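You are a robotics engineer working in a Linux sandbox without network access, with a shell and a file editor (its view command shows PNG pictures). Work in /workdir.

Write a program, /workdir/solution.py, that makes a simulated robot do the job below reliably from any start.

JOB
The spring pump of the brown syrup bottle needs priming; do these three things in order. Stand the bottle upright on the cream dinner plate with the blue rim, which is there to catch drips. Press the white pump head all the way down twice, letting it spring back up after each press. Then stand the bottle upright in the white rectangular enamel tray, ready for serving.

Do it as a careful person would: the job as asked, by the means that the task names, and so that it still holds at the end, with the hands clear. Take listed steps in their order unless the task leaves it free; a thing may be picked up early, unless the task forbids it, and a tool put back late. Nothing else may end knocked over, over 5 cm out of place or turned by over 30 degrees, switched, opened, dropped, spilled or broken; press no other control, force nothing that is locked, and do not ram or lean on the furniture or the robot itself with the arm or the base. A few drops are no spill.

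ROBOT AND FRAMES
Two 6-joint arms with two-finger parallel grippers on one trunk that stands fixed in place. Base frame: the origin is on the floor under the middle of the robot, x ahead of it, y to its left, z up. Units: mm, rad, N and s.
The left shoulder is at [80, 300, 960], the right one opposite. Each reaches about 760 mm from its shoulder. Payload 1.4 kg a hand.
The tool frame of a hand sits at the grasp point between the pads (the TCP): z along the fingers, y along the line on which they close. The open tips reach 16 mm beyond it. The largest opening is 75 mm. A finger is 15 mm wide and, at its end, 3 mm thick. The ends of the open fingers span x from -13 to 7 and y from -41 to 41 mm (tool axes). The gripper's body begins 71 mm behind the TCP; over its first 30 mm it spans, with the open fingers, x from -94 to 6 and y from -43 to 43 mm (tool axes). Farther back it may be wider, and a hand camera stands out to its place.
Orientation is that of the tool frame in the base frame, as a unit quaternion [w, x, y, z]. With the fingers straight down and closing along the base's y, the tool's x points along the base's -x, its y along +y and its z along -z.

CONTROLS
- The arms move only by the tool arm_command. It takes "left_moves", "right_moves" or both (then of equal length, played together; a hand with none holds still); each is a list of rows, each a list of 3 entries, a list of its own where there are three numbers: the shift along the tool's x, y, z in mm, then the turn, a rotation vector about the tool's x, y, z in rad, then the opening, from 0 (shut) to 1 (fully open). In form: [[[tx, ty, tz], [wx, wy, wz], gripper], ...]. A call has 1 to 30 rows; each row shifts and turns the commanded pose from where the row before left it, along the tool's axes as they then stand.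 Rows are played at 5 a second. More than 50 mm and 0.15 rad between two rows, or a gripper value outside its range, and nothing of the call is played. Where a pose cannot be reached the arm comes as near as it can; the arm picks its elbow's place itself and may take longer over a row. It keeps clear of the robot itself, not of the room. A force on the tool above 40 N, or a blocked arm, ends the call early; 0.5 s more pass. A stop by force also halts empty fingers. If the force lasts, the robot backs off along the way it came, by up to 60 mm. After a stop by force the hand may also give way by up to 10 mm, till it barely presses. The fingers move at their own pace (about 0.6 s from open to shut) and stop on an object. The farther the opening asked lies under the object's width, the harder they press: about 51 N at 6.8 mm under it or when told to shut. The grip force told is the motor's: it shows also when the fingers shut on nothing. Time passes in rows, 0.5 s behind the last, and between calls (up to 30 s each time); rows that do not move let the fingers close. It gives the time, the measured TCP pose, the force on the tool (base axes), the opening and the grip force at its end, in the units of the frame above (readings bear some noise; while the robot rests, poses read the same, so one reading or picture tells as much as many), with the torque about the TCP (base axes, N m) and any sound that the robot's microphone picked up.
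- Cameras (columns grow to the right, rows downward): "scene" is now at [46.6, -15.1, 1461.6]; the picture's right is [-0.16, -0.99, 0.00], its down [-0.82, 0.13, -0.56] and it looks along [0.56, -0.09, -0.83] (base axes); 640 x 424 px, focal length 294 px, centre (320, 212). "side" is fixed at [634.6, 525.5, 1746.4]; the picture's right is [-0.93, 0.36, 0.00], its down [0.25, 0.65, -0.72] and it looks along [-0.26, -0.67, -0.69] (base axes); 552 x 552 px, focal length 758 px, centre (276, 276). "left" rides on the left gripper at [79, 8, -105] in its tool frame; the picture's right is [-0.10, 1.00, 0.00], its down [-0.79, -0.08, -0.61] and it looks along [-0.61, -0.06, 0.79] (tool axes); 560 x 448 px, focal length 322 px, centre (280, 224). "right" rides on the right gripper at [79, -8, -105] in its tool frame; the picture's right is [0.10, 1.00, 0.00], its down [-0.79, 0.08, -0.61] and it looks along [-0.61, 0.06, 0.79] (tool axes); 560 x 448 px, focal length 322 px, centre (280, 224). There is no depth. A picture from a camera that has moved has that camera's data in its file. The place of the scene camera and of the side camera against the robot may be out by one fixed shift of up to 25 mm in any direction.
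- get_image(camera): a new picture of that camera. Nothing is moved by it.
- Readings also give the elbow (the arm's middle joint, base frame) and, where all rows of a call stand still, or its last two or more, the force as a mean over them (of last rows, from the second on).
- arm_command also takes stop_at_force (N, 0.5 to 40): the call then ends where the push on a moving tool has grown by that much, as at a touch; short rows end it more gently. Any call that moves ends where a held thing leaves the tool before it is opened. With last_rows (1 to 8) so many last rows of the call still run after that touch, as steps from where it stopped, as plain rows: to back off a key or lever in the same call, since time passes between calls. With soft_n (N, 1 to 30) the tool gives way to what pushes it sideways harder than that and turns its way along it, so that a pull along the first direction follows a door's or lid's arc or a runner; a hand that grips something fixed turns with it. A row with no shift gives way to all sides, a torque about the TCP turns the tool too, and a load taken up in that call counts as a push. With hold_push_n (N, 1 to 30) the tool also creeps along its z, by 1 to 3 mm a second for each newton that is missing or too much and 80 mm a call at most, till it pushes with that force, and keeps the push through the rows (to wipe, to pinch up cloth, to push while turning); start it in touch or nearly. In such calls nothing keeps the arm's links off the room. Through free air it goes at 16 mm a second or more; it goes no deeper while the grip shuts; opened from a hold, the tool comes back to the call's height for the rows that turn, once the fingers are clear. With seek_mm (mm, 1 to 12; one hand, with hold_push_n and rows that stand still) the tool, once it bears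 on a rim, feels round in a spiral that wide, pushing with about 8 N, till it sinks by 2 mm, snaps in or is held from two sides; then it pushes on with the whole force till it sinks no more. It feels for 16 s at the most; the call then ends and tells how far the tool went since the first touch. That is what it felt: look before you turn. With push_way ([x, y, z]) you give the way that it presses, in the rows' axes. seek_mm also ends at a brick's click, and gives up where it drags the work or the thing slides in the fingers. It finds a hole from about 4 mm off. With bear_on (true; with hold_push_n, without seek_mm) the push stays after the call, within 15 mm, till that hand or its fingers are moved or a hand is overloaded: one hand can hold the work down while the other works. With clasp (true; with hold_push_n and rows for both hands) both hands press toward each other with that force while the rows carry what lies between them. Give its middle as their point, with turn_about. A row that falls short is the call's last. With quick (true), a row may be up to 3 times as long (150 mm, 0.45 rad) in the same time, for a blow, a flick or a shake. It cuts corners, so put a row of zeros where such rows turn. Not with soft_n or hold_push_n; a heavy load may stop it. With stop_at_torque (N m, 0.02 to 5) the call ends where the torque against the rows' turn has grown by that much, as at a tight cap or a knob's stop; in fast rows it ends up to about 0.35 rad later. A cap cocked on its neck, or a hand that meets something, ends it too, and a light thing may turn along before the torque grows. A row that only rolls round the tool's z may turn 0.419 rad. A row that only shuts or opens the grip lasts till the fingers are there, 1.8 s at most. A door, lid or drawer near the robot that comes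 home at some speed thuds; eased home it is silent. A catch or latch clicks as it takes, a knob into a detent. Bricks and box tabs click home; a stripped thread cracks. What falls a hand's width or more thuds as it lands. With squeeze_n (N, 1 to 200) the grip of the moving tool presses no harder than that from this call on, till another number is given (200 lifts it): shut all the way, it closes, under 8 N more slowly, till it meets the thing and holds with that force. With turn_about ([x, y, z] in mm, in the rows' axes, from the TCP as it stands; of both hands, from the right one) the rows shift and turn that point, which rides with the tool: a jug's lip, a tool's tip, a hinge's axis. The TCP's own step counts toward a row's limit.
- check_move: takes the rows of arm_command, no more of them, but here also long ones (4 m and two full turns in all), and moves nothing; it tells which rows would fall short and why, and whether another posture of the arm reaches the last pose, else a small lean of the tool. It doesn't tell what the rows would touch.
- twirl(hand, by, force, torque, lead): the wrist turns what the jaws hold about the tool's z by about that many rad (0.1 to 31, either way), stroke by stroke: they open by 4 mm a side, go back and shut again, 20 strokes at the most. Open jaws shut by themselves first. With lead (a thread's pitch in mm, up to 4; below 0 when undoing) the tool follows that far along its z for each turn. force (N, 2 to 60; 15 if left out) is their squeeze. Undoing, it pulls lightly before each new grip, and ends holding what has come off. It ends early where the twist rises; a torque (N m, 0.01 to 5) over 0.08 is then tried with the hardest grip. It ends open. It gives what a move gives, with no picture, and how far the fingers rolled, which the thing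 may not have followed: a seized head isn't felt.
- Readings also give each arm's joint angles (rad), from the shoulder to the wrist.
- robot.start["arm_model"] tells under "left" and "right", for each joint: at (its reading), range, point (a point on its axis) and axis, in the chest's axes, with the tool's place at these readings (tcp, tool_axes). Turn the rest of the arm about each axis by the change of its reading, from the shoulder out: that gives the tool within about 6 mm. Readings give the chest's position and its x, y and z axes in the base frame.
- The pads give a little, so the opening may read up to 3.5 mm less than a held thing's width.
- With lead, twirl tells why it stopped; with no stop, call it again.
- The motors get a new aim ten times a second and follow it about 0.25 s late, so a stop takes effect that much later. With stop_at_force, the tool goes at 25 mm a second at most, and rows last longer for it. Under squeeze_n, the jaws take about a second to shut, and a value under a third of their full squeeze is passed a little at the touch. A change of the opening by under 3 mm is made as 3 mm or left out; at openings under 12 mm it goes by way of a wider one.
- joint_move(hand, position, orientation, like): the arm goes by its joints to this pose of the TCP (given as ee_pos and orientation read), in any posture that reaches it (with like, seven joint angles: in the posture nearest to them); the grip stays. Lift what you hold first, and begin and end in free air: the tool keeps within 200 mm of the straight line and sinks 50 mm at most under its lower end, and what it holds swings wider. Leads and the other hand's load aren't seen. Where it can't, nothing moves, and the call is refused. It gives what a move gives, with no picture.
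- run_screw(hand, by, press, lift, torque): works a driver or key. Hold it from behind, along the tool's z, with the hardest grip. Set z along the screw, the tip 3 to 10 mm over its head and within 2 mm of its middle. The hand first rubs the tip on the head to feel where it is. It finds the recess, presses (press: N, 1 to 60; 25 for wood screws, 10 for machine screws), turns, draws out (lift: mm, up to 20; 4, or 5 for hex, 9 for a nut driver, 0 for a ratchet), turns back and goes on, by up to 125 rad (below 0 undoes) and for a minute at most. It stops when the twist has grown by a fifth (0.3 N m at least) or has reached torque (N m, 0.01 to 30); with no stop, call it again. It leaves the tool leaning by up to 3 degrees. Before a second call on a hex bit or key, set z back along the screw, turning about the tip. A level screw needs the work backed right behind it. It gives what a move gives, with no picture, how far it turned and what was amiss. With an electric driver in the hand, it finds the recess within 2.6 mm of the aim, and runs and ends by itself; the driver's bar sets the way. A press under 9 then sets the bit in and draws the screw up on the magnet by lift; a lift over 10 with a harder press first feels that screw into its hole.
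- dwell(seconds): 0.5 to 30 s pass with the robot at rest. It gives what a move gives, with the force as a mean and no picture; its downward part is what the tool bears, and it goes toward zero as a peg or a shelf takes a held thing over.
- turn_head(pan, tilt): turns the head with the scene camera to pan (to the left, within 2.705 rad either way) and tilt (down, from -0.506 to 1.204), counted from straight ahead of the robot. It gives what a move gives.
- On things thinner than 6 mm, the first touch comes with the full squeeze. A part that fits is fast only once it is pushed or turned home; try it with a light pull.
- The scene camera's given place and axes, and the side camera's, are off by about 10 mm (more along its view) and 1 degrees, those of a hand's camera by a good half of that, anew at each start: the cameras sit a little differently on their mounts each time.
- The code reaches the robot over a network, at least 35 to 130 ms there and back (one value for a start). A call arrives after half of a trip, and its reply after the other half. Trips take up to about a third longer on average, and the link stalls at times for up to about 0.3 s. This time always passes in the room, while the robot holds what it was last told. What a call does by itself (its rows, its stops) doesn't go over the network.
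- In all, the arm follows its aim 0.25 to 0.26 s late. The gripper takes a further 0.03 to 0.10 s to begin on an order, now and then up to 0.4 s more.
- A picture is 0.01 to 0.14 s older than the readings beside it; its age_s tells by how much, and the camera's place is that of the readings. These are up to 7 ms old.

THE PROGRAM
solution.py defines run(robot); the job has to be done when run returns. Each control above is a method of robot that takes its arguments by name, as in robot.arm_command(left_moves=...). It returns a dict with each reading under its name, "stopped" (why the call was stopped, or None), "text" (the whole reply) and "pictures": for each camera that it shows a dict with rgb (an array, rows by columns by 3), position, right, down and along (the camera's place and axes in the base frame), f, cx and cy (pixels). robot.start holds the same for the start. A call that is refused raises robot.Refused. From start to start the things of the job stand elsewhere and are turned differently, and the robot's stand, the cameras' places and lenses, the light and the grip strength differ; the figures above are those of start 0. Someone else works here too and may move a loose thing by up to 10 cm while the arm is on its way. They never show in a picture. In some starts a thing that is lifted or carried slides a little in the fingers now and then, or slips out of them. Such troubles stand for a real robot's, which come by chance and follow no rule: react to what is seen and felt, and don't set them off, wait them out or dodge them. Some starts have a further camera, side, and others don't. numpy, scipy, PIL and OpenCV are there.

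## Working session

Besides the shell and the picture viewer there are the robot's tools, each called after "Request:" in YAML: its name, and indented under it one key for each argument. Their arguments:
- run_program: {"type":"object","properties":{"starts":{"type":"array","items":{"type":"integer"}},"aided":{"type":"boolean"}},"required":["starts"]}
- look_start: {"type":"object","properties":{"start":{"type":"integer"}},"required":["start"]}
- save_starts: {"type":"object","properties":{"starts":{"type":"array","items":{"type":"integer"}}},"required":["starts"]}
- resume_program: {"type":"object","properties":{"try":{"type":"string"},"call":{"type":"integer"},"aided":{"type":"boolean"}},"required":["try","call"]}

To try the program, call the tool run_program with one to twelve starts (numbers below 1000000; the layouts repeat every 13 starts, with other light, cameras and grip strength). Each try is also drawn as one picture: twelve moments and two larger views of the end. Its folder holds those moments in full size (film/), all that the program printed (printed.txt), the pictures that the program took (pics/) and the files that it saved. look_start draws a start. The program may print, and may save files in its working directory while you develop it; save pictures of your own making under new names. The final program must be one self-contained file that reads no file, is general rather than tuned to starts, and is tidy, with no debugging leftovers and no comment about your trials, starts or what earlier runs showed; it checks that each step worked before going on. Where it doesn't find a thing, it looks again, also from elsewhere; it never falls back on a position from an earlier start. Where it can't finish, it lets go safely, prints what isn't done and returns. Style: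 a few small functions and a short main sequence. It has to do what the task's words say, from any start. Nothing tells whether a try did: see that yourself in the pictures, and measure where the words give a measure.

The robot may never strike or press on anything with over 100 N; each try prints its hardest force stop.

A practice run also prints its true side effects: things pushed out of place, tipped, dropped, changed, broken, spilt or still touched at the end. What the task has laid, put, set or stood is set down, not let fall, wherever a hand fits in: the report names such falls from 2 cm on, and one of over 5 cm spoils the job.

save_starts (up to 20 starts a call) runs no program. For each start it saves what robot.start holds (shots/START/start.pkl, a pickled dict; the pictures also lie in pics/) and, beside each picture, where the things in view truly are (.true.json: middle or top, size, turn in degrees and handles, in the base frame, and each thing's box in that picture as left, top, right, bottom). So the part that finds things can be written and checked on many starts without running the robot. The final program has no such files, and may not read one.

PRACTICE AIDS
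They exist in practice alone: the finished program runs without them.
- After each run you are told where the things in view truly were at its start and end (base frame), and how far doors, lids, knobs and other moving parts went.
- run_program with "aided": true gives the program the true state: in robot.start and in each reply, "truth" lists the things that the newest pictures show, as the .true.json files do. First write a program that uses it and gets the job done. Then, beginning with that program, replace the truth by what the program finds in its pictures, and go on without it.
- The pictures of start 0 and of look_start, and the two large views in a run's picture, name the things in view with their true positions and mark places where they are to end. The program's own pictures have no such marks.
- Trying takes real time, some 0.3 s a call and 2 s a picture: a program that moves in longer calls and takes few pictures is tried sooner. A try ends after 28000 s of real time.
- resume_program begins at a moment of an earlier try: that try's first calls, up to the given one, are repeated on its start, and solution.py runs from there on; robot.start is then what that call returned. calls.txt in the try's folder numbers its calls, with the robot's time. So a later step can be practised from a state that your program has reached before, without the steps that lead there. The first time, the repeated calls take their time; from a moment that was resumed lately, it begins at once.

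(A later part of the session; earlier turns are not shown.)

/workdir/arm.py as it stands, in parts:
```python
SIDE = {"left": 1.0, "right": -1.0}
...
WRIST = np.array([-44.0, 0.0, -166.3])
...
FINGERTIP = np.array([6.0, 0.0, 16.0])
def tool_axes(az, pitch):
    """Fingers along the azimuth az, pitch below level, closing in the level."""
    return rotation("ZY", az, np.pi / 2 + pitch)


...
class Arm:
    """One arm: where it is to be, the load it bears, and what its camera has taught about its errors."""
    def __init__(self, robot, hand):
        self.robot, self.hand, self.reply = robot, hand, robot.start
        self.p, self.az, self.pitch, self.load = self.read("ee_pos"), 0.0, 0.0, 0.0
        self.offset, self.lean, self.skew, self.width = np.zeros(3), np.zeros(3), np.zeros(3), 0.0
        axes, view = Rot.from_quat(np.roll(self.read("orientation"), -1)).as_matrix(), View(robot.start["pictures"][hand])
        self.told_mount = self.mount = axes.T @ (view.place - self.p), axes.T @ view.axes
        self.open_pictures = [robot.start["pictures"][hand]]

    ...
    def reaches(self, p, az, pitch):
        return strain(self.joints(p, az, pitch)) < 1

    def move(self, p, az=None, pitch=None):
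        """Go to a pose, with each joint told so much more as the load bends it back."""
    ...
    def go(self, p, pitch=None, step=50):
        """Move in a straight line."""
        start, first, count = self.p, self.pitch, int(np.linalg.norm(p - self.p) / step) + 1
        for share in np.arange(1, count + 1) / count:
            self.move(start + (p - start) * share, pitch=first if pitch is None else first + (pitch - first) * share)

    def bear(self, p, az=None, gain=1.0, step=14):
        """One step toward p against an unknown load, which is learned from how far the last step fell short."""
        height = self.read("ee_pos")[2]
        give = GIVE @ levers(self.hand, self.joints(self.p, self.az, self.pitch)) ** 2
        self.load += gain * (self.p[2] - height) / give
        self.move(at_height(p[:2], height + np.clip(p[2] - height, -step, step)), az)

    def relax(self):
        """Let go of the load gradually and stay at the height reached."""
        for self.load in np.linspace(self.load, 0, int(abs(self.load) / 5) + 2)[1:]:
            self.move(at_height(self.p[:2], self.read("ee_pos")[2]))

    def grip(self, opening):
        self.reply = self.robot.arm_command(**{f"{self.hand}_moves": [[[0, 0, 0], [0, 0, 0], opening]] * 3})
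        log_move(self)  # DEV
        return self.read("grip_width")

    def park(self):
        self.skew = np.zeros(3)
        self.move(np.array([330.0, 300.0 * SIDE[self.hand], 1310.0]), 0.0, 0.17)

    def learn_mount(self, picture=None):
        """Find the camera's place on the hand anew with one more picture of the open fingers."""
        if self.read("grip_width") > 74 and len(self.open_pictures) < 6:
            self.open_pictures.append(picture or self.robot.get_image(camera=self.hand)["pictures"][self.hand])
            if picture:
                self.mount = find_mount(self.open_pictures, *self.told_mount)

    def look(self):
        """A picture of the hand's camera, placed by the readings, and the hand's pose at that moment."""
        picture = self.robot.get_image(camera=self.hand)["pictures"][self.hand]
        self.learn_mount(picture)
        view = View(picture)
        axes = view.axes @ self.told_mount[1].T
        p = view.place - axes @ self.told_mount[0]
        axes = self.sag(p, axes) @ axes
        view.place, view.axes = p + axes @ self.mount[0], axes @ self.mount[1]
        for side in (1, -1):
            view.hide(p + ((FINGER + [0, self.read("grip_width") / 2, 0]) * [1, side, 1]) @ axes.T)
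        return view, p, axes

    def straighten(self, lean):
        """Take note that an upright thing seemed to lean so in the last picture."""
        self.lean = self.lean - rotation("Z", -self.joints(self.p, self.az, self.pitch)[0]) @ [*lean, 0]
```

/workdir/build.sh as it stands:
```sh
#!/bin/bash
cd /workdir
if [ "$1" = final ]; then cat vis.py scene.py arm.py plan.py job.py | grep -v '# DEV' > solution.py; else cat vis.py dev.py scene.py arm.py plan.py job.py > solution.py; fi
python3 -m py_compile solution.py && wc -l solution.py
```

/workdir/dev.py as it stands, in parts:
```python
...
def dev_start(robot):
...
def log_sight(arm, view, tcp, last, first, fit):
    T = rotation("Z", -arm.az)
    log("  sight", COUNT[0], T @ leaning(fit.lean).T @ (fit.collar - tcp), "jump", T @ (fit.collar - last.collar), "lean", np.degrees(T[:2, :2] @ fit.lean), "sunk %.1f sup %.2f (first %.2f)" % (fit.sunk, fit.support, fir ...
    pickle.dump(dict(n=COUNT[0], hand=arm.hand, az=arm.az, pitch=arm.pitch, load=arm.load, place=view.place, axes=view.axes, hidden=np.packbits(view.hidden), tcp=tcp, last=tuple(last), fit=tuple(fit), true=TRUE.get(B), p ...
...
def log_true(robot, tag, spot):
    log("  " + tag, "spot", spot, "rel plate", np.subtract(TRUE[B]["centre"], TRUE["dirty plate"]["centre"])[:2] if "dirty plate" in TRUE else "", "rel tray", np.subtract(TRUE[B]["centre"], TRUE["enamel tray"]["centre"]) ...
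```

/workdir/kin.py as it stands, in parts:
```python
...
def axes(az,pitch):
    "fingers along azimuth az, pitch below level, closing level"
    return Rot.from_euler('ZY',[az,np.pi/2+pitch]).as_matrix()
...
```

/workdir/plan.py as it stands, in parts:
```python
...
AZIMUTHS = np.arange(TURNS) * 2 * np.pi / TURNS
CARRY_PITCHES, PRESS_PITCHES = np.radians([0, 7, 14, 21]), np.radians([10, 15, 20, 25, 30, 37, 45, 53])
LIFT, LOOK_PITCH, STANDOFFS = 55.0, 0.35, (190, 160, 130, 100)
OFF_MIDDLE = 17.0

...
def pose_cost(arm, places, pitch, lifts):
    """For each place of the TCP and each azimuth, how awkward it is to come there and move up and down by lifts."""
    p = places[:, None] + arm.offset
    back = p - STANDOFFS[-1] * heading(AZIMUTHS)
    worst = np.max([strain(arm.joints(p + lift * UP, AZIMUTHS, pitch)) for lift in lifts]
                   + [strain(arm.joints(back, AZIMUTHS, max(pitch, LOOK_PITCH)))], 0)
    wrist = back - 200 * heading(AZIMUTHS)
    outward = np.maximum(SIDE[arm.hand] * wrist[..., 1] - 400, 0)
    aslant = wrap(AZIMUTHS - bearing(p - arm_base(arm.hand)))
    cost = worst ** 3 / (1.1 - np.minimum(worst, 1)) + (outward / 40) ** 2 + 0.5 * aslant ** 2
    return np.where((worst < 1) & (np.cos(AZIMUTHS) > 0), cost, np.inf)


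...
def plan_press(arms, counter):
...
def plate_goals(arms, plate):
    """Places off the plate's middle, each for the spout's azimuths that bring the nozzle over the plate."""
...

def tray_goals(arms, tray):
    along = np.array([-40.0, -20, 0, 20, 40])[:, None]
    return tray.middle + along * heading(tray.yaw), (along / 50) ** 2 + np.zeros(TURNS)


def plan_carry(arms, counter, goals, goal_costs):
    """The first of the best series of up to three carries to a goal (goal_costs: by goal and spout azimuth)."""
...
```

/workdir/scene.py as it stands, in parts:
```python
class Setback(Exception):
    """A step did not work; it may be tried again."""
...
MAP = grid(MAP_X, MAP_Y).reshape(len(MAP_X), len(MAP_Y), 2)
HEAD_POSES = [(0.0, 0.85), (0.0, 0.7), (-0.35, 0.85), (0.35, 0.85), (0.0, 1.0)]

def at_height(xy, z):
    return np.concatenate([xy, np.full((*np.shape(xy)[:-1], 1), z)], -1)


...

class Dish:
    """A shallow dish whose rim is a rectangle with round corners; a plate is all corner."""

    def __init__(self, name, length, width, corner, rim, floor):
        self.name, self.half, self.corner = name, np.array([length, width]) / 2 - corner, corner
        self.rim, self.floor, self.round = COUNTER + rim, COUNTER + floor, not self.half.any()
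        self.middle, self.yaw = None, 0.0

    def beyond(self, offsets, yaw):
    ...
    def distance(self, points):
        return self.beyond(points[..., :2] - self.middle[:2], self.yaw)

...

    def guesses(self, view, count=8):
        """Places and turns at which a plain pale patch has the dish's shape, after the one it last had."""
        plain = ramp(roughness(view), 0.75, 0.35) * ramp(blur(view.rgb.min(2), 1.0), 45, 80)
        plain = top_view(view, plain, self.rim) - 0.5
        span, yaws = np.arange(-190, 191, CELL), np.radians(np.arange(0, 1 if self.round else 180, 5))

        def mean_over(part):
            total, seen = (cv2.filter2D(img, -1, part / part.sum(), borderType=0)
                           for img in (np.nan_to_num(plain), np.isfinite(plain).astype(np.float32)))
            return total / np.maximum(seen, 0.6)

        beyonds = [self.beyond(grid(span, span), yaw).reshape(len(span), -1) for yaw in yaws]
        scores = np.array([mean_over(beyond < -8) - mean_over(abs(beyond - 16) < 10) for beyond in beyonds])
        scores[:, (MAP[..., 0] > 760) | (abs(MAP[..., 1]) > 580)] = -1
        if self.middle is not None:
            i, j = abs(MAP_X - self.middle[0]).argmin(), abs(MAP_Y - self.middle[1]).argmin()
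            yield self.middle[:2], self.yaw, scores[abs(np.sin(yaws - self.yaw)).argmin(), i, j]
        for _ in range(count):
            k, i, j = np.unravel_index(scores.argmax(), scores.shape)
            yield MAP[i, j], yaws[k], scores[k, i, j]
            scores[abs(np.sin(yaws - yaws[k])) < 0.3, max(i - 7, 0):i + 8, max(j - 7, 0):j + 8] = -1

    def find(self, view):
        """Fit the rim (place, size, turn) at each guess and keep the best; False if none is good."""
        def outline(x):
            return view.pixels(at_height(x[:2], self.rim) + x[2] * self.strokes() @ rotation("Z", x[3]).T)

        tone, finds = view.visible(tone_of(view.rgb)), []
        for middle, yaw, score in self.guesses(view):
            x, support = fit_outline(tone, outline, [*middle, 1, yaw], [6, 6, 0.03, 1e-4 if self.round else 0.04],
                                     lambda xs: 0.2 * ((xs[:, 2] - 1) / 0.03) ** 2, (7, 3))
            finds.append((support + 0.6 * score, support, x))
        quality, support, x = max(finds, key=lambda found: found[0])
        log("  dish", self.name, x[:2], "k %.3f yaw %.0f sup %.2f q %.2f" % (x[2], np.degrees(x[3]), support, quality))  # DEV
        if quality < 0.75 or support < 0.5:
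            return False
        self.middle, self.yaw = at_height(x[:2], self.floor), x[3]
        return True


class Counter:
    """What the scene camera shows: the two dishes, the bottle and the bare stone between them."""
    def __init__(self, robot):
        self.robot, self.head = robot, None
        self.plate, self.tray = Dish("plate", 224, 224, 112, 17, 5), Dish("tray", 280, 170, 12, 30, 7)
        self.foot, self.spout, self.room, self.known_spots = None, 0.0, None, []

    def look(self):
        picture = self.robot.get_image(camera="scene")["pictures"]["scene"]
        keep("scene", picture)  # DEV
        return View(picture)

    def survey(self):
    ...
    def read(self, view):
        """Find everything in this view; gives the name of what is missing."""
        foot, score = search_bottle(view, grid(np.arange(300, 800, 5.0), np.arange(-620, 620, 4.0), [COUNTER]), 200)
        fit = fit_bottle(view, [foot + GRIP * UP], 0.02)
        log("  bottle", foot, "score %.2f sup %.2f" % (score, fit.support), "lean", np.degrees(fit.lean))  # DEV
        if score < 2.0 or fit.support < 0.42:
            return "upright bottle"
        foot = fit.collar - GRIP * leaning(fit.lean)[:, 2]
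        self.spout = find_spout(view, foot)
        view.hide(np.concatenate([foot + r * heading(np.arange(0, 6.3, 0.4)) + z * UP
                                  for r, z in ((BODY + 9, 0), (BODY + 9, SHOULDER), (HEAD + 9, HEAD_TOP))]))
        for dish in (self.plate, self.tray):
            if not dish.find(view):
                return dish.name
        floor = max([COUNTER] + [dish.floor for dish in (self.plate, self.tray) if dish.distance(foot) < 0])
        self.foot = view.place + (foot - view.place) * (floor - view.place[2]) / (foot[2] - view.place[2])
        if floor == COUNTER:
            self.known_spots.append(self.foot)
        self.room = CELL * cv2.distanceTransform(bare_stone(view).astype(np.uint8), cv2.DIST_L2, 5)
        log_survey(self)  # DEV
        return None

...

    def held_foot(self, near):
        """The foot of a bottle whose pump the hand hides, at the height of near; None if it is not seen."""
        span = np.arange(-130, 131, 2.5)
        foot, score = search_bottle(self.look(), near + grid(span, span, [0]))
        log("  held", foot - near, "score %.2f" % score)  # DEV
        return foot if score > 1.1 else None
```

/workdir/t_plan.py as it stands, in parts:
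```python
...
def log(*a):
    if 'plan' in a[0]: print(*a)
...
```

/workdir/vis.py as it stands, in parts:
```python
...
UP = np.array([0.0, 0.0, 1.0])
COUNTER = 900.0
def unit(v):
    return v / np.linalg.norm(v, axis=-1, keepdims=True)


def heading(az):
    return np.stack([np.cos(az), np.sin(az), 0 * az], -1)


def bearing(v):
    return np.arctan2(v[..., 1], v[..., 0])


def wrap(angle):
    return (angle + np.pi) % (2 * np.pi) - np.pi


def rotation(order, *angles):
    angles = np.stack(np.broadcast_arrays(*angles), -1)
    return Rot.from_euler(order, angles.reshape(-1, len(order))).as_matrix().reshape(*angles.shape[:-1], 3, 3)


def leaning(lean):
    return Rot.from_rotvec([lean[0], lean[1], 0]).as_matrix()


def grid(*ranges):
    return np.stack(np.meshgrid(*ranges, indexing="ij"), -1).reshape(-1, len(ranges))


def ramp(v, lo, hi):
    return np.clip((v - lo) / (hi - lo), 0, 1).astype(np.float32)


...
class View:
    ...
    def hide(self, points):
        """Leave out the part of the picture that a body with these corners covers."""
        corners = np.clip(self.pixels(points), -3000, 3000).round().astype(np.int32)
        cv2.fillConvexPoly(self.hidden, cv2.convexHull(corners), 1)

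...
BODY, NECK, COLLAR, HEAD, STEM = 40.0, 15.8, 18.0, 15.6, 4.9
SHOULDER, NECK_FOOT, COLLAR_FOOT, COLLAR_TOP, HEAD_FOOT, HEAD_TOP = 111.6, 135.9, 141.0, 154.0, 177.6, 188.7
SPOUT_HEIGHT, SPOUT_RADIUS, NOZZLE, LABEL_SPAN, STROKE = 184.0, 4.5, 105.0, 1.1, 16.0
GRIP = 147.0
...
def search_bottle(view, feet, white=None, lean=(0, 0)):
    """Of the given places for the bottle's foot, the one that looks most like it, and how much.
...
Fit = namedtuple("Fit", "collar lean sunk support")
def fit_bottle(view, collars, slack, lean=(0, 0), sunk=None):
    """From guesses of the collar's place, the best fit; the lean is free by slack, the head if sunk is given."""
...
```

View /workdir/tmp_hover.png

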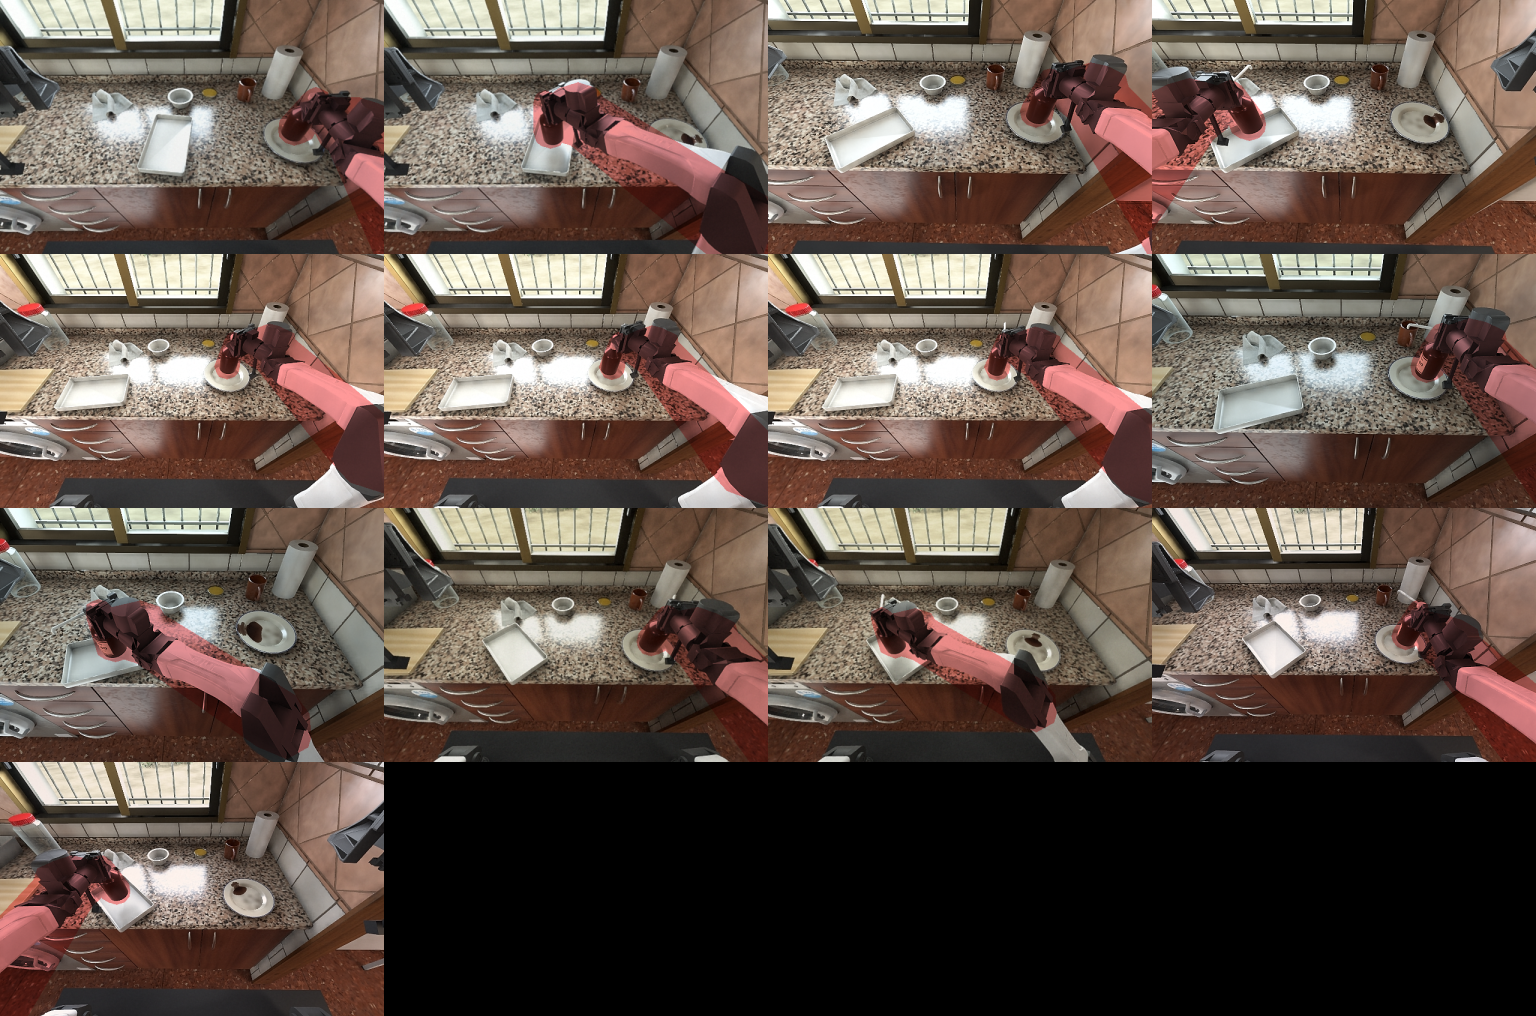

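```bash
cd /workdir && mkdir -p old/ctx4 && cp vis.py scene.py arm.py plan.py job.py old/ctx4/ && python3 - <<'E'
s=open('scene.py').read()
s=s.replace('''    def guesses(self, view, count=8):''','''    def guesses(self, view, within, count=8):''')
s=s.replace('''scores[abs(np.sin(yaws - self.yaw)).argmin(), i, j]
''','''scores[abs(np.sin(yaws - self.yaw)).argmin(), i, j]
            scores[:, np.linalg.norm(MAP - self.middle[:2], axis=-1) > within] = -1
''')
s=s.replace("def find(self, view):","def find(self, view, within=np.inf):").replace("in self.guesses(view):","in self.guesses(view, within):")
s=s.replace('''        view.hide(np.concatenate([foot + r * heading(np.arange(0, 6.3, 0.4)) + z * UP
                                  for r, z in ((BODY + 9, 0), (BODY + 9, SHOULDER), (HEAD + 9, HEAD_TOP))]))
''','''        view.hide(bottle_hull(foot))
''')
s=s.replace('''self.foot, self.spout, self.room, self.known_spots = None, 0.0, None, []
''','''self.foot, self.spout, self.room, self.known_spots = None, 0.0, None, []
        self.set_down, self.strokes = False, 0
''')
i=s.index("    def held_foot")
s=s[:i]+'''    def follow(self, arm, spot):
        """While the bottle hangs over spot: where that spot has got to with its dish, and the level way there."""
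        view, hover = self.look(), at_height(spot[:2], COUNTER + LIFT)
        foot = glass_near(view, hover, 45)
        foot = hover if foot is None else foot
        for hull in (bottle_hull(foot), *arm.hulls()):
            view.hide(hull)
        for dish in (self.plate, self.tray):
            before = dish.middle
            if dish.distance(spot) < 0 and dish.find(view, 130) and np.linalg.norm(dish.middle - before) > 10:
                spot = spot + dish.middle - before
        return spot, (spot - foot) * [1, 1, 0]
'''
s=s.replace('''class Dish:''','''def bottle_hull(foot):
    return np.concatenate([foot + r * heading(np.arange(0, 6.3, 0.4)) + z * UP
                           for r, z in ((BODY + 9, 0), (BODY + 9, SHOULDER), (HEAD + 9, HEAD_TOP))])


def glass_near(view, near, reach):
    """The foot of a bottle whose pump the hand hides, at the height of near; None if it is not seen."""
    span = np.arange(-reach, reach + 1, 2.5)
    foot, score = search_bottle(view, near + grid(span, span, [0]))
    log("  held", foot - near, "score %.2f" % score)  # DEV
    return foot if score > 1.15 else None


class Dish:''')
s=s.replace('''HEAD_POSES =''','''LIFT = 55.0
HEAD_POSES =''')
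open('scene.py','w').write(s)

s=open('arm.py').read()
s=s.replace('''        self.offset, self.lean, self.skew, self.width = np.zeros(3), np.zeros(3), np.zeros(3), 0.0
''','''        self.offset, self.lean, self.last_find = np.zeros(3), np.zeros(3), np.zeros(2)
        self.width, self.skew, self.hang = 0.0, np.zeros(3), 0.0
        self.engaged, self.failures = False, []
''')
s=s.replace('''    def park(self):
        self.skew = np.zeros(3)
        self.move(np.array([330.0, 300.0 * SIDE[self.hand], 1310.0]), 0.0, 0.17)
''','''    def park(self):
        self.skew, self.hang, place = np.zeros(3), 0.0, np.array([330.0, 300.0 * SIDE[self.hand], 1310.0])
        if np.any(self.p != place):
            self.move(place, 0.0, 0.17)

    def hulls(self):
        """Corners round the hand and round the forearm, as the scene camera has them."""
        ball, wrist = unit(grid(*[[-1.0, -0.3, 0.3, 1]] * 3)), self.p + tool_axes(self.az, self.pitch) @ WRIST
        return [np.vstack([end + radius * ball, wrist + 72 * ball]) - self.offset
                for end, radius in ((self.p, 25), (self.read("elbow"), 55))]
''')
open('arm.py','w').write(s)

s=open('plan.py').read()
s=s.replace("LIFT, LOOK_PITCH, STANDOFFS = 55.0, 0.35,","LOOK_PITCH, STANDOFFS = 0.35,").replace("OFF_MIDDLE = 17.0","OFF_MIDDLE = 15.0")
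s=s.replace('''    cost = worst ** 3 / (1.1 - np.minimum(worst, 1)) + (outward / 40) ** 2 + 0.5 * aslant ** 2
''','''    hiding = ramp(abs(wrap(AZIMUTHS - bearing(p))), 0.75, 0.35)
    failed = sum(abs(wrap(AZIMUTHS - az)) < 0.2 for az in arm.failures)
    cost = worst ** 3 / (1.1 - np.minimum(worst, 1)) + (outward / 40) ** 2 + 0.5 * aslant ** 2 + 0.7 * hiding + failed
''')
open('plan.py','w').write(s)
E
cat > job.py <<'E'


def sight(arm, last, slack, sunk=None, wide=40):
    """The bottle near where it last was, and the way from the TCP to its collar in upright axes."""
    view, tcp = arm.look()
    fit = fit_bottle(view, [last.collar], slack, last.lean, sunk)
    first = fit  # DEV
    if wide > 40 or fit.support < 0.55:
        offsets = grid(np.arange(-wide, wide + 1, 6.0), np.arange(-wide, wide + 1, 3.5), np.arange(-45, 46, 3.0))
        foot, score = search_bottle(view, last.collar - GRIP * UP + offsets @ rotation("Z", arm.az).T, 90)
        ray = foot + GRIP * UP - view.place
        other = fit_bottle(view, [view.place + k * ray for k in (0.8, 0.87, 0.93, 1, 1.08, 1.16)], slack, last.lean, sunk)
        fit = other if other.support > fit.support + 0.03 else fit
    log_sight(arm, view, tcp, last, first, fit)  # DEV
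    if fit.support < 0.45:
        raise Setback("the hand's camera does not make out the bottle")
    return fit, leaning(fit.lean).T @ (fit.collar - tcp)


def face_bottle(arm, counter, az, pitch):
    """Bring the open hand down in front of the bottle and find it there; gives the way to its collar."""
    collar, pitch = counter.foot + GRIP * UP + arm.offset, max(pitch, LOOK_PITCH)
    stands = [collar - back * heading(az) + 10 * UP for back in STANDOFFS]
    stand = next((p for p in stands if arm.reaches(p, az, pitch) and arm.reaches(p + 90 * UP, az, pitch)), stands[-1])
    arm.learn_mount()
    arm.engaged = True
    arm.move(stand + 90 * UP, az, pitch)
    arm.learn_mount()
    arm.go(stand)
    fit, way = sight(arm, Fit(collar, np.zeros(2), 0, 0), 0.08, wide=110)
    arm.straighten(fit.lean)
    offset = arm.read("ee_pos") + way - GRIP * UP - counter.foot
    log("  offset", offset)  # DEV
    if np.linalg.norm(offset[:2]) > 75:
        raise Setback("the bottle has been moved")
    arm.offset = offset
    return way


def close_in(arm, way, goal, pitch, stations):
    """Steer the TCP by its camera to the place goal from the collar, stopping short by stations on the way."""
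    stations = [short for short in stations if short < np.linalg.norm((way + goal)[:2]) - 15]
    for short, gain in [(short, 1.0) for short in (*stations, 0)] + [(0, 0.7)] * 5:
        last = Fit(arm.read("ee_pos") + way, np.zeros(2), 0, 0)
        arm.go(arm.p + gain * (way + goal) - short * heading(arm.az), pitch, 40)
        fit, way = sight(arm, last, 0.03)
        if np.linalg.norm(fit.collar - last.collar) > max(16, 0.55 * short):
            raise Setback("the bottle has been moved")
        if short > 60:
            arm.straighten(fit.lean)
        if short == 0 and abs(way + goal).max() < 4:
            break
    if np.linalg.norm(way + goal) > 7:
        raise Setback("the hand does not settle at the bottle")
    return fit, way


def confirm(arm, counter, way):
    """Make sure that the bottle stands where it was surveyed: seen there, or met with the arm's usual offset."""
    arm.offset = arm.read("ee_pos") + way - GRIP * UP - counter.foot
    change, arm.last_find = arm.offset[:2] - arm.last_find, arm.offset[:2]
    seen = glass_near(counter.look(), counter.foot, 130)
    log("  confirm", arm.offset, change)  # DEV
    if np.linalg.norm(change if seen is None else seen - counter.foot) > 30:
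        raise Setback("the bottle may have been moved")


def sight_held(arm):
    """How the bottle hangs in the fingers, and the way from the TCP to its collar once it is upright."""
    view, tcp = arm.look()
    slides = grid([-5, 0, 5], [-5, 0, 5], -GRIP - np.arange(-4, 42, 3.0))
    finds = [(*search_bottle(view, tcp + slides @ leaning(lean).T, 90, lean), lean)
             for lean in grid(*[np.radians(np.arange(-28, 29, 7))] * 2)]
    fits = [fit_bottle(view, [foot + GRIP * leaning(lean)[:, 2]], 0.15, lean)
            for foot, _, lean in sorted(finds, key=lambda found: -found[1])[:8]]
    fit = max(fits, key=lambda fit: fit.support - 0.005 * np.linalg.norm(np.cross(fit.collar - tcp, leaning(fit.lean)[:, 2])))
    log_sight(arm, view, tcp, fit, fit, fit)  # DEV
    return fit, leaning(fit.lean).T @ (fit.collar - tcp)


def slid(arm):
    """Whether the fingers have changed their opening since they took hold."""
    if arm.read("grip_width") < 6:
        arm.load = 0.0
        raise Setback("the bottle slipped out of the hand")
    return abs(arm.read("grip_width") - arm.width) > 1.2


def lift(arm, height):
    for _ in range(25):
        arm.bear(at_height(arm.p[:2], height + arm.hang))
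        if slid(arm) or arm.read("ee_pos")[2] > height + arm.hang - 4:
            return
        if arm.load > 12:
            break
    raise Setback("the bottle does not come up")


def rehang(arm, height):
    """Raise a bottle that has slid in the fingers, and turn the hand till it hangs upright."""
    while slid(arm):
        arm.width = arm.read("grip_width")
        arm.move(arm.p)
    fit, way = sight_held(arm)
    arm.hang = -way[2]
    lift(arm, height)
    turn = rotation("Z", -arm.az) @ [*fit.lean, 0] / 6
    for _ in range(6):
        arm.skew = arm.skew - turn
        if not arm.reaches(arm.p, arm.az, arm.pitch):
            arm.skew = arm.skew + turn
            break
        arm.bear(at_height(arm.p[:2], height + arm.hang), gain=0.5)


def travel(arm, goal, az):
    """Carry the bottle level, as far as the arm reaches; True if that is near the goal."""
    start, first = arm.p, arm.az
    count = int(max(np.linalg.norm((goal - start)[:2]) / 30, abs(az - first) / 0.12)) + 1
    for share in np.arange(1, count + 2).clip(0, count) / count:
        if slid(arm):
            rehang(arm, goal[2])
        p, turned = at_height((start + (goal - start) * share)[:2], goal[2] + arm.hang), first + (az - first) * share
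        if arm.reaches(p, turned, arm.pitch):
            arm.bear(p, turned, 0.5)
    return np.linalg.norm((goal - arm.p)[:2]) < 15


def set_down(arm):
    """Lower the bottle until the hand no longer bears it."""
    for _ in range(30):
        if arm.load < 0.8:
            return arm.relax()
        arm.bear(arm.p - 50 * UP)
    raise Setback("the bottle does not come to stand")


def move_bottle(counter, carry):
    """Take the bottle by its collar, bring it over its new place under the scene camera's eye, and set it down."""
    arm = carry.arm
    way = face_bottle(arm, counter, carry.pick_az, carry.pitch)
    confirm(arm, counter, close_in(arm, way, np.zeros(3), carry.pitch, (115, 65, 25))[1])
    home = at_height(arm.p[:2], arm.read("ee_pos")[2] + COUNTER + LIFT - counter.foot[2])
    spot, way = carry.spot, (carry.spot - counter.foot - 6 * heading(carry.put_az)) * [1, 1, 0]
    if not (arm.reaches(home, arm.az, arm.pitch) and arm.reaches(home + way, carry.put_az, arm.pitch)):
        raise Setback("the planned carry is out of reach")
    arm.width, counter.set_down = arm.grip(0), False
    if abs(arm.width - 2 * COLLAR + 1) > 3:
        raise Setback("the fingers missed the collar")
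    lift(arm, home[2])
    for _ in range(3):
        if not travel(arm, at_height((arm.p + way)[:2], home[2]), carry.put_az):
            travel(arm, home, carry.pick_az)
            raise Setback("the bottle's place is out of reach")
        log_true(counter.robot, "hover", spot)  # DEV
        spot, way = counter.follow(arm, spot)
        if np.linalg.norm(way) < 7:
            break
    set_down(arm)
    log_true(counter.robot, "down", spot)  # DEV
    slid(arm)
    counter.set_down = True


def stroke(arm, counter, fit):
    """Press the pump head harder and harder until the camera sees that it sinks no more, then let it up."""
    above, sunk, depths = arm.p, 0.0, [0.0]
    try:
        while sunk < STROKE - 5 or np.ptp(depths[-3:]) > 1.5:
            if arm.load < -32:
                raise Setback("the pump head does not go down")
            arm.bear(arm.p - 50 * UP, step=18)
            if arm.load < -3:
                fit, way = sight(arm, fit, 0.03, sunk)
                sunk, depths = fit.sunk, depths + [way[2]]
    finally:
        counter.strokes += int(sunk > STROKE - 2.5 or sunk > STROKE - 5 and np.ptp(depths[-2:]) < 1.5)
        log("  STROKES", counter.strokes)  # DEV
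    arm.relax()
    arm.go(above)
    fit, way = sight(arm, fit, 0.03, 0.0)
    if fit.sunk > 5:
        raise Setback("the pump head has not sprung back")
    return way


def press_pump(counter, press):
    """Put the shut fingertips over the pump head and make the strokes that are still due."""
    arm, pitch, az = press
    way = face_bottle(arm, counter, az, pitch)
    arm.grip(0)
    goal = (HEAD_TOP - GRIP + 8) * UP + 2 * heading(az) - tool_axes(az, pitch) @ FINGERTIP
    fit, way = close_in(arm, way, goal, pitch, (110, 55))
    confirm(arm, counter, way)
    way = stroke(arm, counter, fit)
    while counter.strokes < 2:
        way = stroke(arm, counter, close_in(arm, way, goal, pitch, ())[0])


def withdraw(arm):
    """Set down what is held, let go, draw the hand back and up, and park it."""
    if arm.engaged:
        if arm.load > 0:
            set_down(arm)
        arm.relax()
        arm.grip(0.75)
        arm.grip(1)
        for shift in [-40 * heading(arm.az) + 4 * UP] * 3 + [45 * UP] * 2:
            if arm.reaches(arm.p + shift, arm.az, arm.pitch):
                arm.move(arm.p + shift)
    arm.engaged = False
    arm.park()


def stand_on_plate(arms, counter):
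    """True if the bottle stands on the plate with its nozzle over it; otherwise one carry toward that."""
    plate, nozzle = counter.plate, counter.foot + NOZZLE * heading(counter.spout)
    if counter.set_down and plate.distance(counter.foot) < -84 and plate.distance(nozzle) < -12:
        return True
    move_bottle(counter, plan_carry(arms, counter, *plate_goals(arms, plate)))


def prime(arms, counter):
    """True if the pump has had its two strokes; otherwise they are made, over the plate."""
    if counter.strokes >= 2:
        return True
    if stand_on_plate(arms, counter):
        press_pump(counter, plan_press(arms, counter))


def stand_in_tray(arms, counter):
    """True if the bottle stands in the tray, clear of its walls; otherwise one carry toward that."""
    if counter.set_down and counter.tray.distance(counter.foot) < -BODY - 14:
        return True
    move_bottle(counter, plan_carry(arms, counter, *tray_goals(counter.tray)))


def persist(step, arms, counter, tries=12):
    """Clear the hands, look and work at a step, until a look shows that it is done."""
    for left in range(tries, -1, -1):
        try:
            for arm in arms:
                withdraw(arm)
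            if left:
                counter.survey()
                if step(arms, counter):
                    return True
        except Setback as setback:
            print(f"Setback: {setback}.")
            log("SETBACK", setback)  # DEV
            for arm in arms:
                arm.failures += [arm.az] * arm.engaged
    return False


def run(robot):
    dev_start(robot)  # DEV
    arms, counter = [Arm(robot, hand) for hand in SIDE], Counter(robot)
    steps = {"stand the bottle on the plate": stand_on_plate, "press the pump twice": prime,
             "stand the bottle in the tray": stand_in_tray}
    for done, step in enumerate(steps.values()):
        if not persist(step, arms, counter):
            print("Not done:", "; ".join(list(steps)[done:]))
            return
    print("The bottle is primed and stands in the tray.")
E
python3 - <<'E'
s=open('/workdir/arm.py').read()
s=s.replace("return view, p, axes","return view, p").replace("and the hand's pose at that moment","and the TCP at that moment")
open('/workdir/arm.py','w').write(s)
s=open('/workdir/plan.py').read()
s=s.replace("def tray_goals(arms, tray):","def tray_goals(tray):")
open('/workdir/plan.py','w').write(s)
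E
./build.sh; cat t_plan.py
```

```text
1039 solution.py
for f in ('vis','scene','arm','plan'): exec(open(f+'.py').read())
from util import *
import time,sys
np.set_printoptions(precision=1,suppress=True,linewidth=200)
def log(*a):
    if 'plan' in a[0]: print(*a)
def keep(*a): pass
log_curve=log_survey=keep
class R: pass
ims=[]
for i in range(13):
    r=R(); r.start=start(i); arms=[Arm(r,h) for h in SIDE]
    pic=pickle.load(open(f'runs/004_start{i}/log.pkl','rb'))[0]['pic'] if i<12 else r.start['pictures']['scene']
    c=Counter(r); t=time.time(); v=View(pic); print(i,c.read(v),'%.1fs'%(time.time()-t),'foot',c.foot,'spout %.0f'%np.degrees(c.spout),'plate',c.plate.middle,'tray',c.tray.middle)
    im=pic['rgb'].copy(); sp,room=c.free_spots()
    for p,m in zip(v.pixels(sp),room): cv2.circle(im,tuple(p.round().astype(int).tolist()),2,(0,255,0) if m>80 else (255,0,0),-1)
    ims.append(im[60:330,60:600])
    t=time.time()
    for n in range(3):
        k=plan_carry(arms,c,*plate_goals(arms,c.plate)); c.foot,c.spout=k.spot,c.spout+k.put_az-k.pick_az
        for a in arms: a.offset=np.array([*(truth(i)['dirty plate']['centre'][:2]-c.plate.middle[:2]),10])
        if k.spot[2]>COUNTER: break
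    w=plan_press(arms,c)
    print('     lever',levers(w.arm.hand,w.arm.joints(k.spot+w.arm.offset+200*UP,w.az,w.pitch))[3:],'%.1fs'%(time.time()-t))
    for n in range(3):
        k=plan_carry(arms,c,*tray_goals(arms,c.tray)); c.foot,c.spout=k.spot,c.spout+k.put_az-k.pick_az
        if k.spot[2]>COUNTER: break
sheet(ims[:12],3,'pics/v1.png')
```

```bash
cd /workdir && python3 - <<'E'
s=open('job.py').read()
s=s.replace('''def stroke(arm, counter, fit):''','''def stroke(arm, counter, fit, start):''')
s=s.replace('''                sunk, depths = fit.sunk, depths + [way[2]]
''','''                if way[2] - start[2] > CLEARANCE + STROKE + 9:
                    raise Setback("the fingers slid off the pump head")
                sunk, depths = fit.sunk, depths + [way[2]]
''')
s=s.replace("(HEAD_TOP - GRIP + 8) * UP","(HEAD_TOP - GRIP + CLEARANCE) * UP")
s=s.replace("way = stroke(arm, counter, fit)","way = stroke(arm, counter, fit, -goal)").replace("pitch, ())[0])","pitch, ())[0], -goal)")
s=s.replace("\n\ndef sight(arm, last","\n\nCLEARANCE = 8.0\n\n\ndef sight(arm, last",1)
open('job.py','w').write(s)
s=open('t_plan.py').read()
s=s.replace("tray_goals(arms,c.tray)","tray_goals(c.tray)")
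open('t_plan.py','w').write(s)
E
./build.sh; python3 t_plan.py 2>&1 | cut -c1-130
```

```text
1044 solution.py
0 None 1.3s foot [404.  -72.5 900. ] spout -164 plate [ 485.4 -399.5  905. ] tray [469.4  90.8 907. ]
  plan cost 6.3 left [  7. -85. -25.] [ 425. -225.  900.] 238 relays
  plan cost 3.4 right [  7. -15.   0.] [ 482.8 -384.7  905. ] 238 relays
  press plan cost 0.8 right [37.  0.]
     lever [-159.9  -19.1    0. ] 1.5s
  plan cost 1.8 right [ 7.  0. 55.] [469.4  90.8 907. ] 238 relays
1 None 1.2s foot [510.3 -30.  900. ] spout -152 plate [ 584.3 -305.8  905. ] tray [503.1 334.2 907. ]
  plan cost 6.5 left [ 14. -70.  -5.] [510.3 -30.  900. ] 101 relays
  plan cost 3.7 right [14. -5. 15.] [ 576.8 -292.8  905. ] 101 relays
  press plan cost 1.2 right [30. 20.]
     lever [-171.2  -29.7    0. ] 0.9s
  plan cost 3.5 right [14. 15. 40.] [510.3 -30.  900. ] 101 relays
  plan cost 1.6 left [ 14. -50. -10.] [503.1 334.2 907. ] 101 relays
2 None 1.3s foot [491.   36.2 900. ] spout -70 plate [ 598.2 -178.9  905. ] tray [486.6 444.5 907. ]
  plan cost 3.6 right [14. 10. 30.] [ 586.7 -169.3  905. ] 252 relays
  press plan cost 1.4 right [20. 50.]
     lever [-162.2  -48.2    0. ] 0.8s
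  plan cost 3.7 right [ 7. 30. 65.] [475. 175. 900.] 252 relays
  plan cost 1.9 left [ 14. -25.  10.] [486.6 444.5 907. ] 252 relays
3 None 1.3s foot [463.2  30.  900. ] spout 126 plate [ 575. -295.  905.] tray [452.9 297.2 907. ]
  plan cost 2.6 right [14. 50. 15.] [ 572.4 -309.8  905. ] 195 relays
  press plan cost 1.4 right [30. 20.]
     lever [-173.3  -27.3    0. ] 0.7s
  plan cost 4.8 right [14. 20. 20.] [ 475. -125.  900.] 195 relays
  plan cost 2.8 left [  7.   0. -10.] [452.9 297.2 907. ] 195 relays
4 None 1.3s foot [612.  -41.1 900. ] spout 0 plate [ 470.2 -325.9  905. ] tray [456.6 277.4 907. ]
  plan cost 1.8 right [14. 40. 10.] [ 456.1 -320.8  905. ] 276 relays
  press plan cost 0.3 right [45. 15.]
     lever [-132.6  -20.5    0. ] 0.9s
  plan cost 3.0 right [ 0. 10. 75.] [427.1 250.4 907. ] 276 relays
5 None 1.4s foot [628.7  78.5 900. ] spout 62 plate [ 504.5 -263.6  905. ] tray [478.9 324.3 907. ]
  plan cost 2.5 right [ 0. 50. 15.] [ 490.4 -268.7  905. ] 213 relays
  press plan cost 0.5 right [37. 25.]
     lever [-151.8  -30.6    0. ] 0.7s
  plan cost 3.3 right [14. 25. 45.] [450.   0. 900.] 213 relays
  plan cost 1.7 left [  7. -45. -10.] [478.9 324.3 907. ] 213 relays
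6 None 1.3s foot [634.3 -52.1 900. ] spout -180 plate [ 562.1 -274.3  905. ] tray [525.9 224.9 907. ]
  plan cost 7.2 right [ 0. 70. 20.] [ 569.6 -287.3  905. ] 237 relays
  press plan cost 1.2 right [30. 20.]
     lever [-170.6  -30.4    0. ] 0.8s
  plan cost 4.6 right [ 0. 25. 60.] [521.6 205.4 907. ] 237 relays
7 None 1.2s foot [471.5 -36.  900. ] spout -6 plate [ 591.2 -334.6  905. ] tray [518.6 386.1 907. ]
  plan cost 2.8 right [14. 40. 15.] [ 579.7 -324.9  905. ] 144 relays
  press plan cost 1.2 right [30. 15.]
     lever [-173.9  -26.7    0. ] 0.6s
  plan cost 3.6 right [14. 15. 25.] [ 475. -175.  900.] 144 relays
  plan cost 1.7 left [  7. -65.  -5.] [518.6 386.1 907. ] 144 relays
8 None 1.4s foot [ 422.6 -102.9  900. ] spout 106 plate [ 438.1 -336.3  905. ] tray [466.8 244.5 907. ]
  plan cost 1.8 right [14. 30.  5.] [ 435.5 -351.   905. ] 254 relays
  press plan cost 0.2 right [45. 10.]
     lever [-132.6  -20.4    0. ] 0.8s
  plan cost 2.5 right [ 0. 10. 70.] [474.8 226.2 907. ] 254 relays
9 None 1.2s foot [442.2  49.4 900. ] spout -72 plate [ 438.8 -277.6  905. ] tray [465.3 337.6 907. ]
  plan cost 2.4 left [  0. -40. -70.] [ 441.4 -262.9  905. ] 246 relays
  press plan cost 0.3 right [45. 20.]
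     lever [-133.3  -19.2    0. ] 0.8s
  plan cost 2.7 left [  0. -65. -10.] [465.3 337.6 907. ] 246 relays
10 None 1.2s foot [500.8  36.3 900. ] spout 136 plate [ 535.8 -318.3  905. ] tray [571.6 274.8 907. ]
  plan cost 2.3 right [14. 55. 10.] [ 533.2 -333.1  905. ] 186 relays
  press plan cost 0.7 right [37. 10.]
     lever [-158.4  -21.6    0. ] 0.6s
  plan cost 4.9 right [14. 10. -5.] [ 525. -100.  900.] 186 relays
  plan cost 2.5 left [  7. -15. -20.] [571.6 274.8 907. ] 186 relays
11 None 1.3s foot [576.9 -55.2 900. ] spout -24 plate [ 736.3 -314.1  905. ] tray [622.9 277.9 907. ]
  plan cost 7.5 right [ 0. 40. 20.] [ 724.8 -304.4  905. ] 181 relays
  press plan cost 3.4 right [15. 25.]
     lever [-199.3  -22.5    0. ] 0.6s
  plan cost 3.8 right [ 7. 20. 40.] [576.9 -55.2 900. ] 181 relays
  plan cost 1.6 left [ 14. -50. -15.] [622.9 277.9 907. ] 181 relays
12 None 1.3s foot [658.7  99.6 900. ] spout -64 plate [ 434.4 -148.8  905. ] tray [464.8 210.4 907. ]
  plan cost 1.9 left [  7. -35. -60.] [ 431.8 -134.   905. ] 89 relays
  press plan cost 0.3 right [45. 35.]
     lever [-134.8  -16.3    0. ] 0.5s
  plan cost 1.5 left [ 14. -65. -20.] [464.8 210.4 907. ] 89 relays
```

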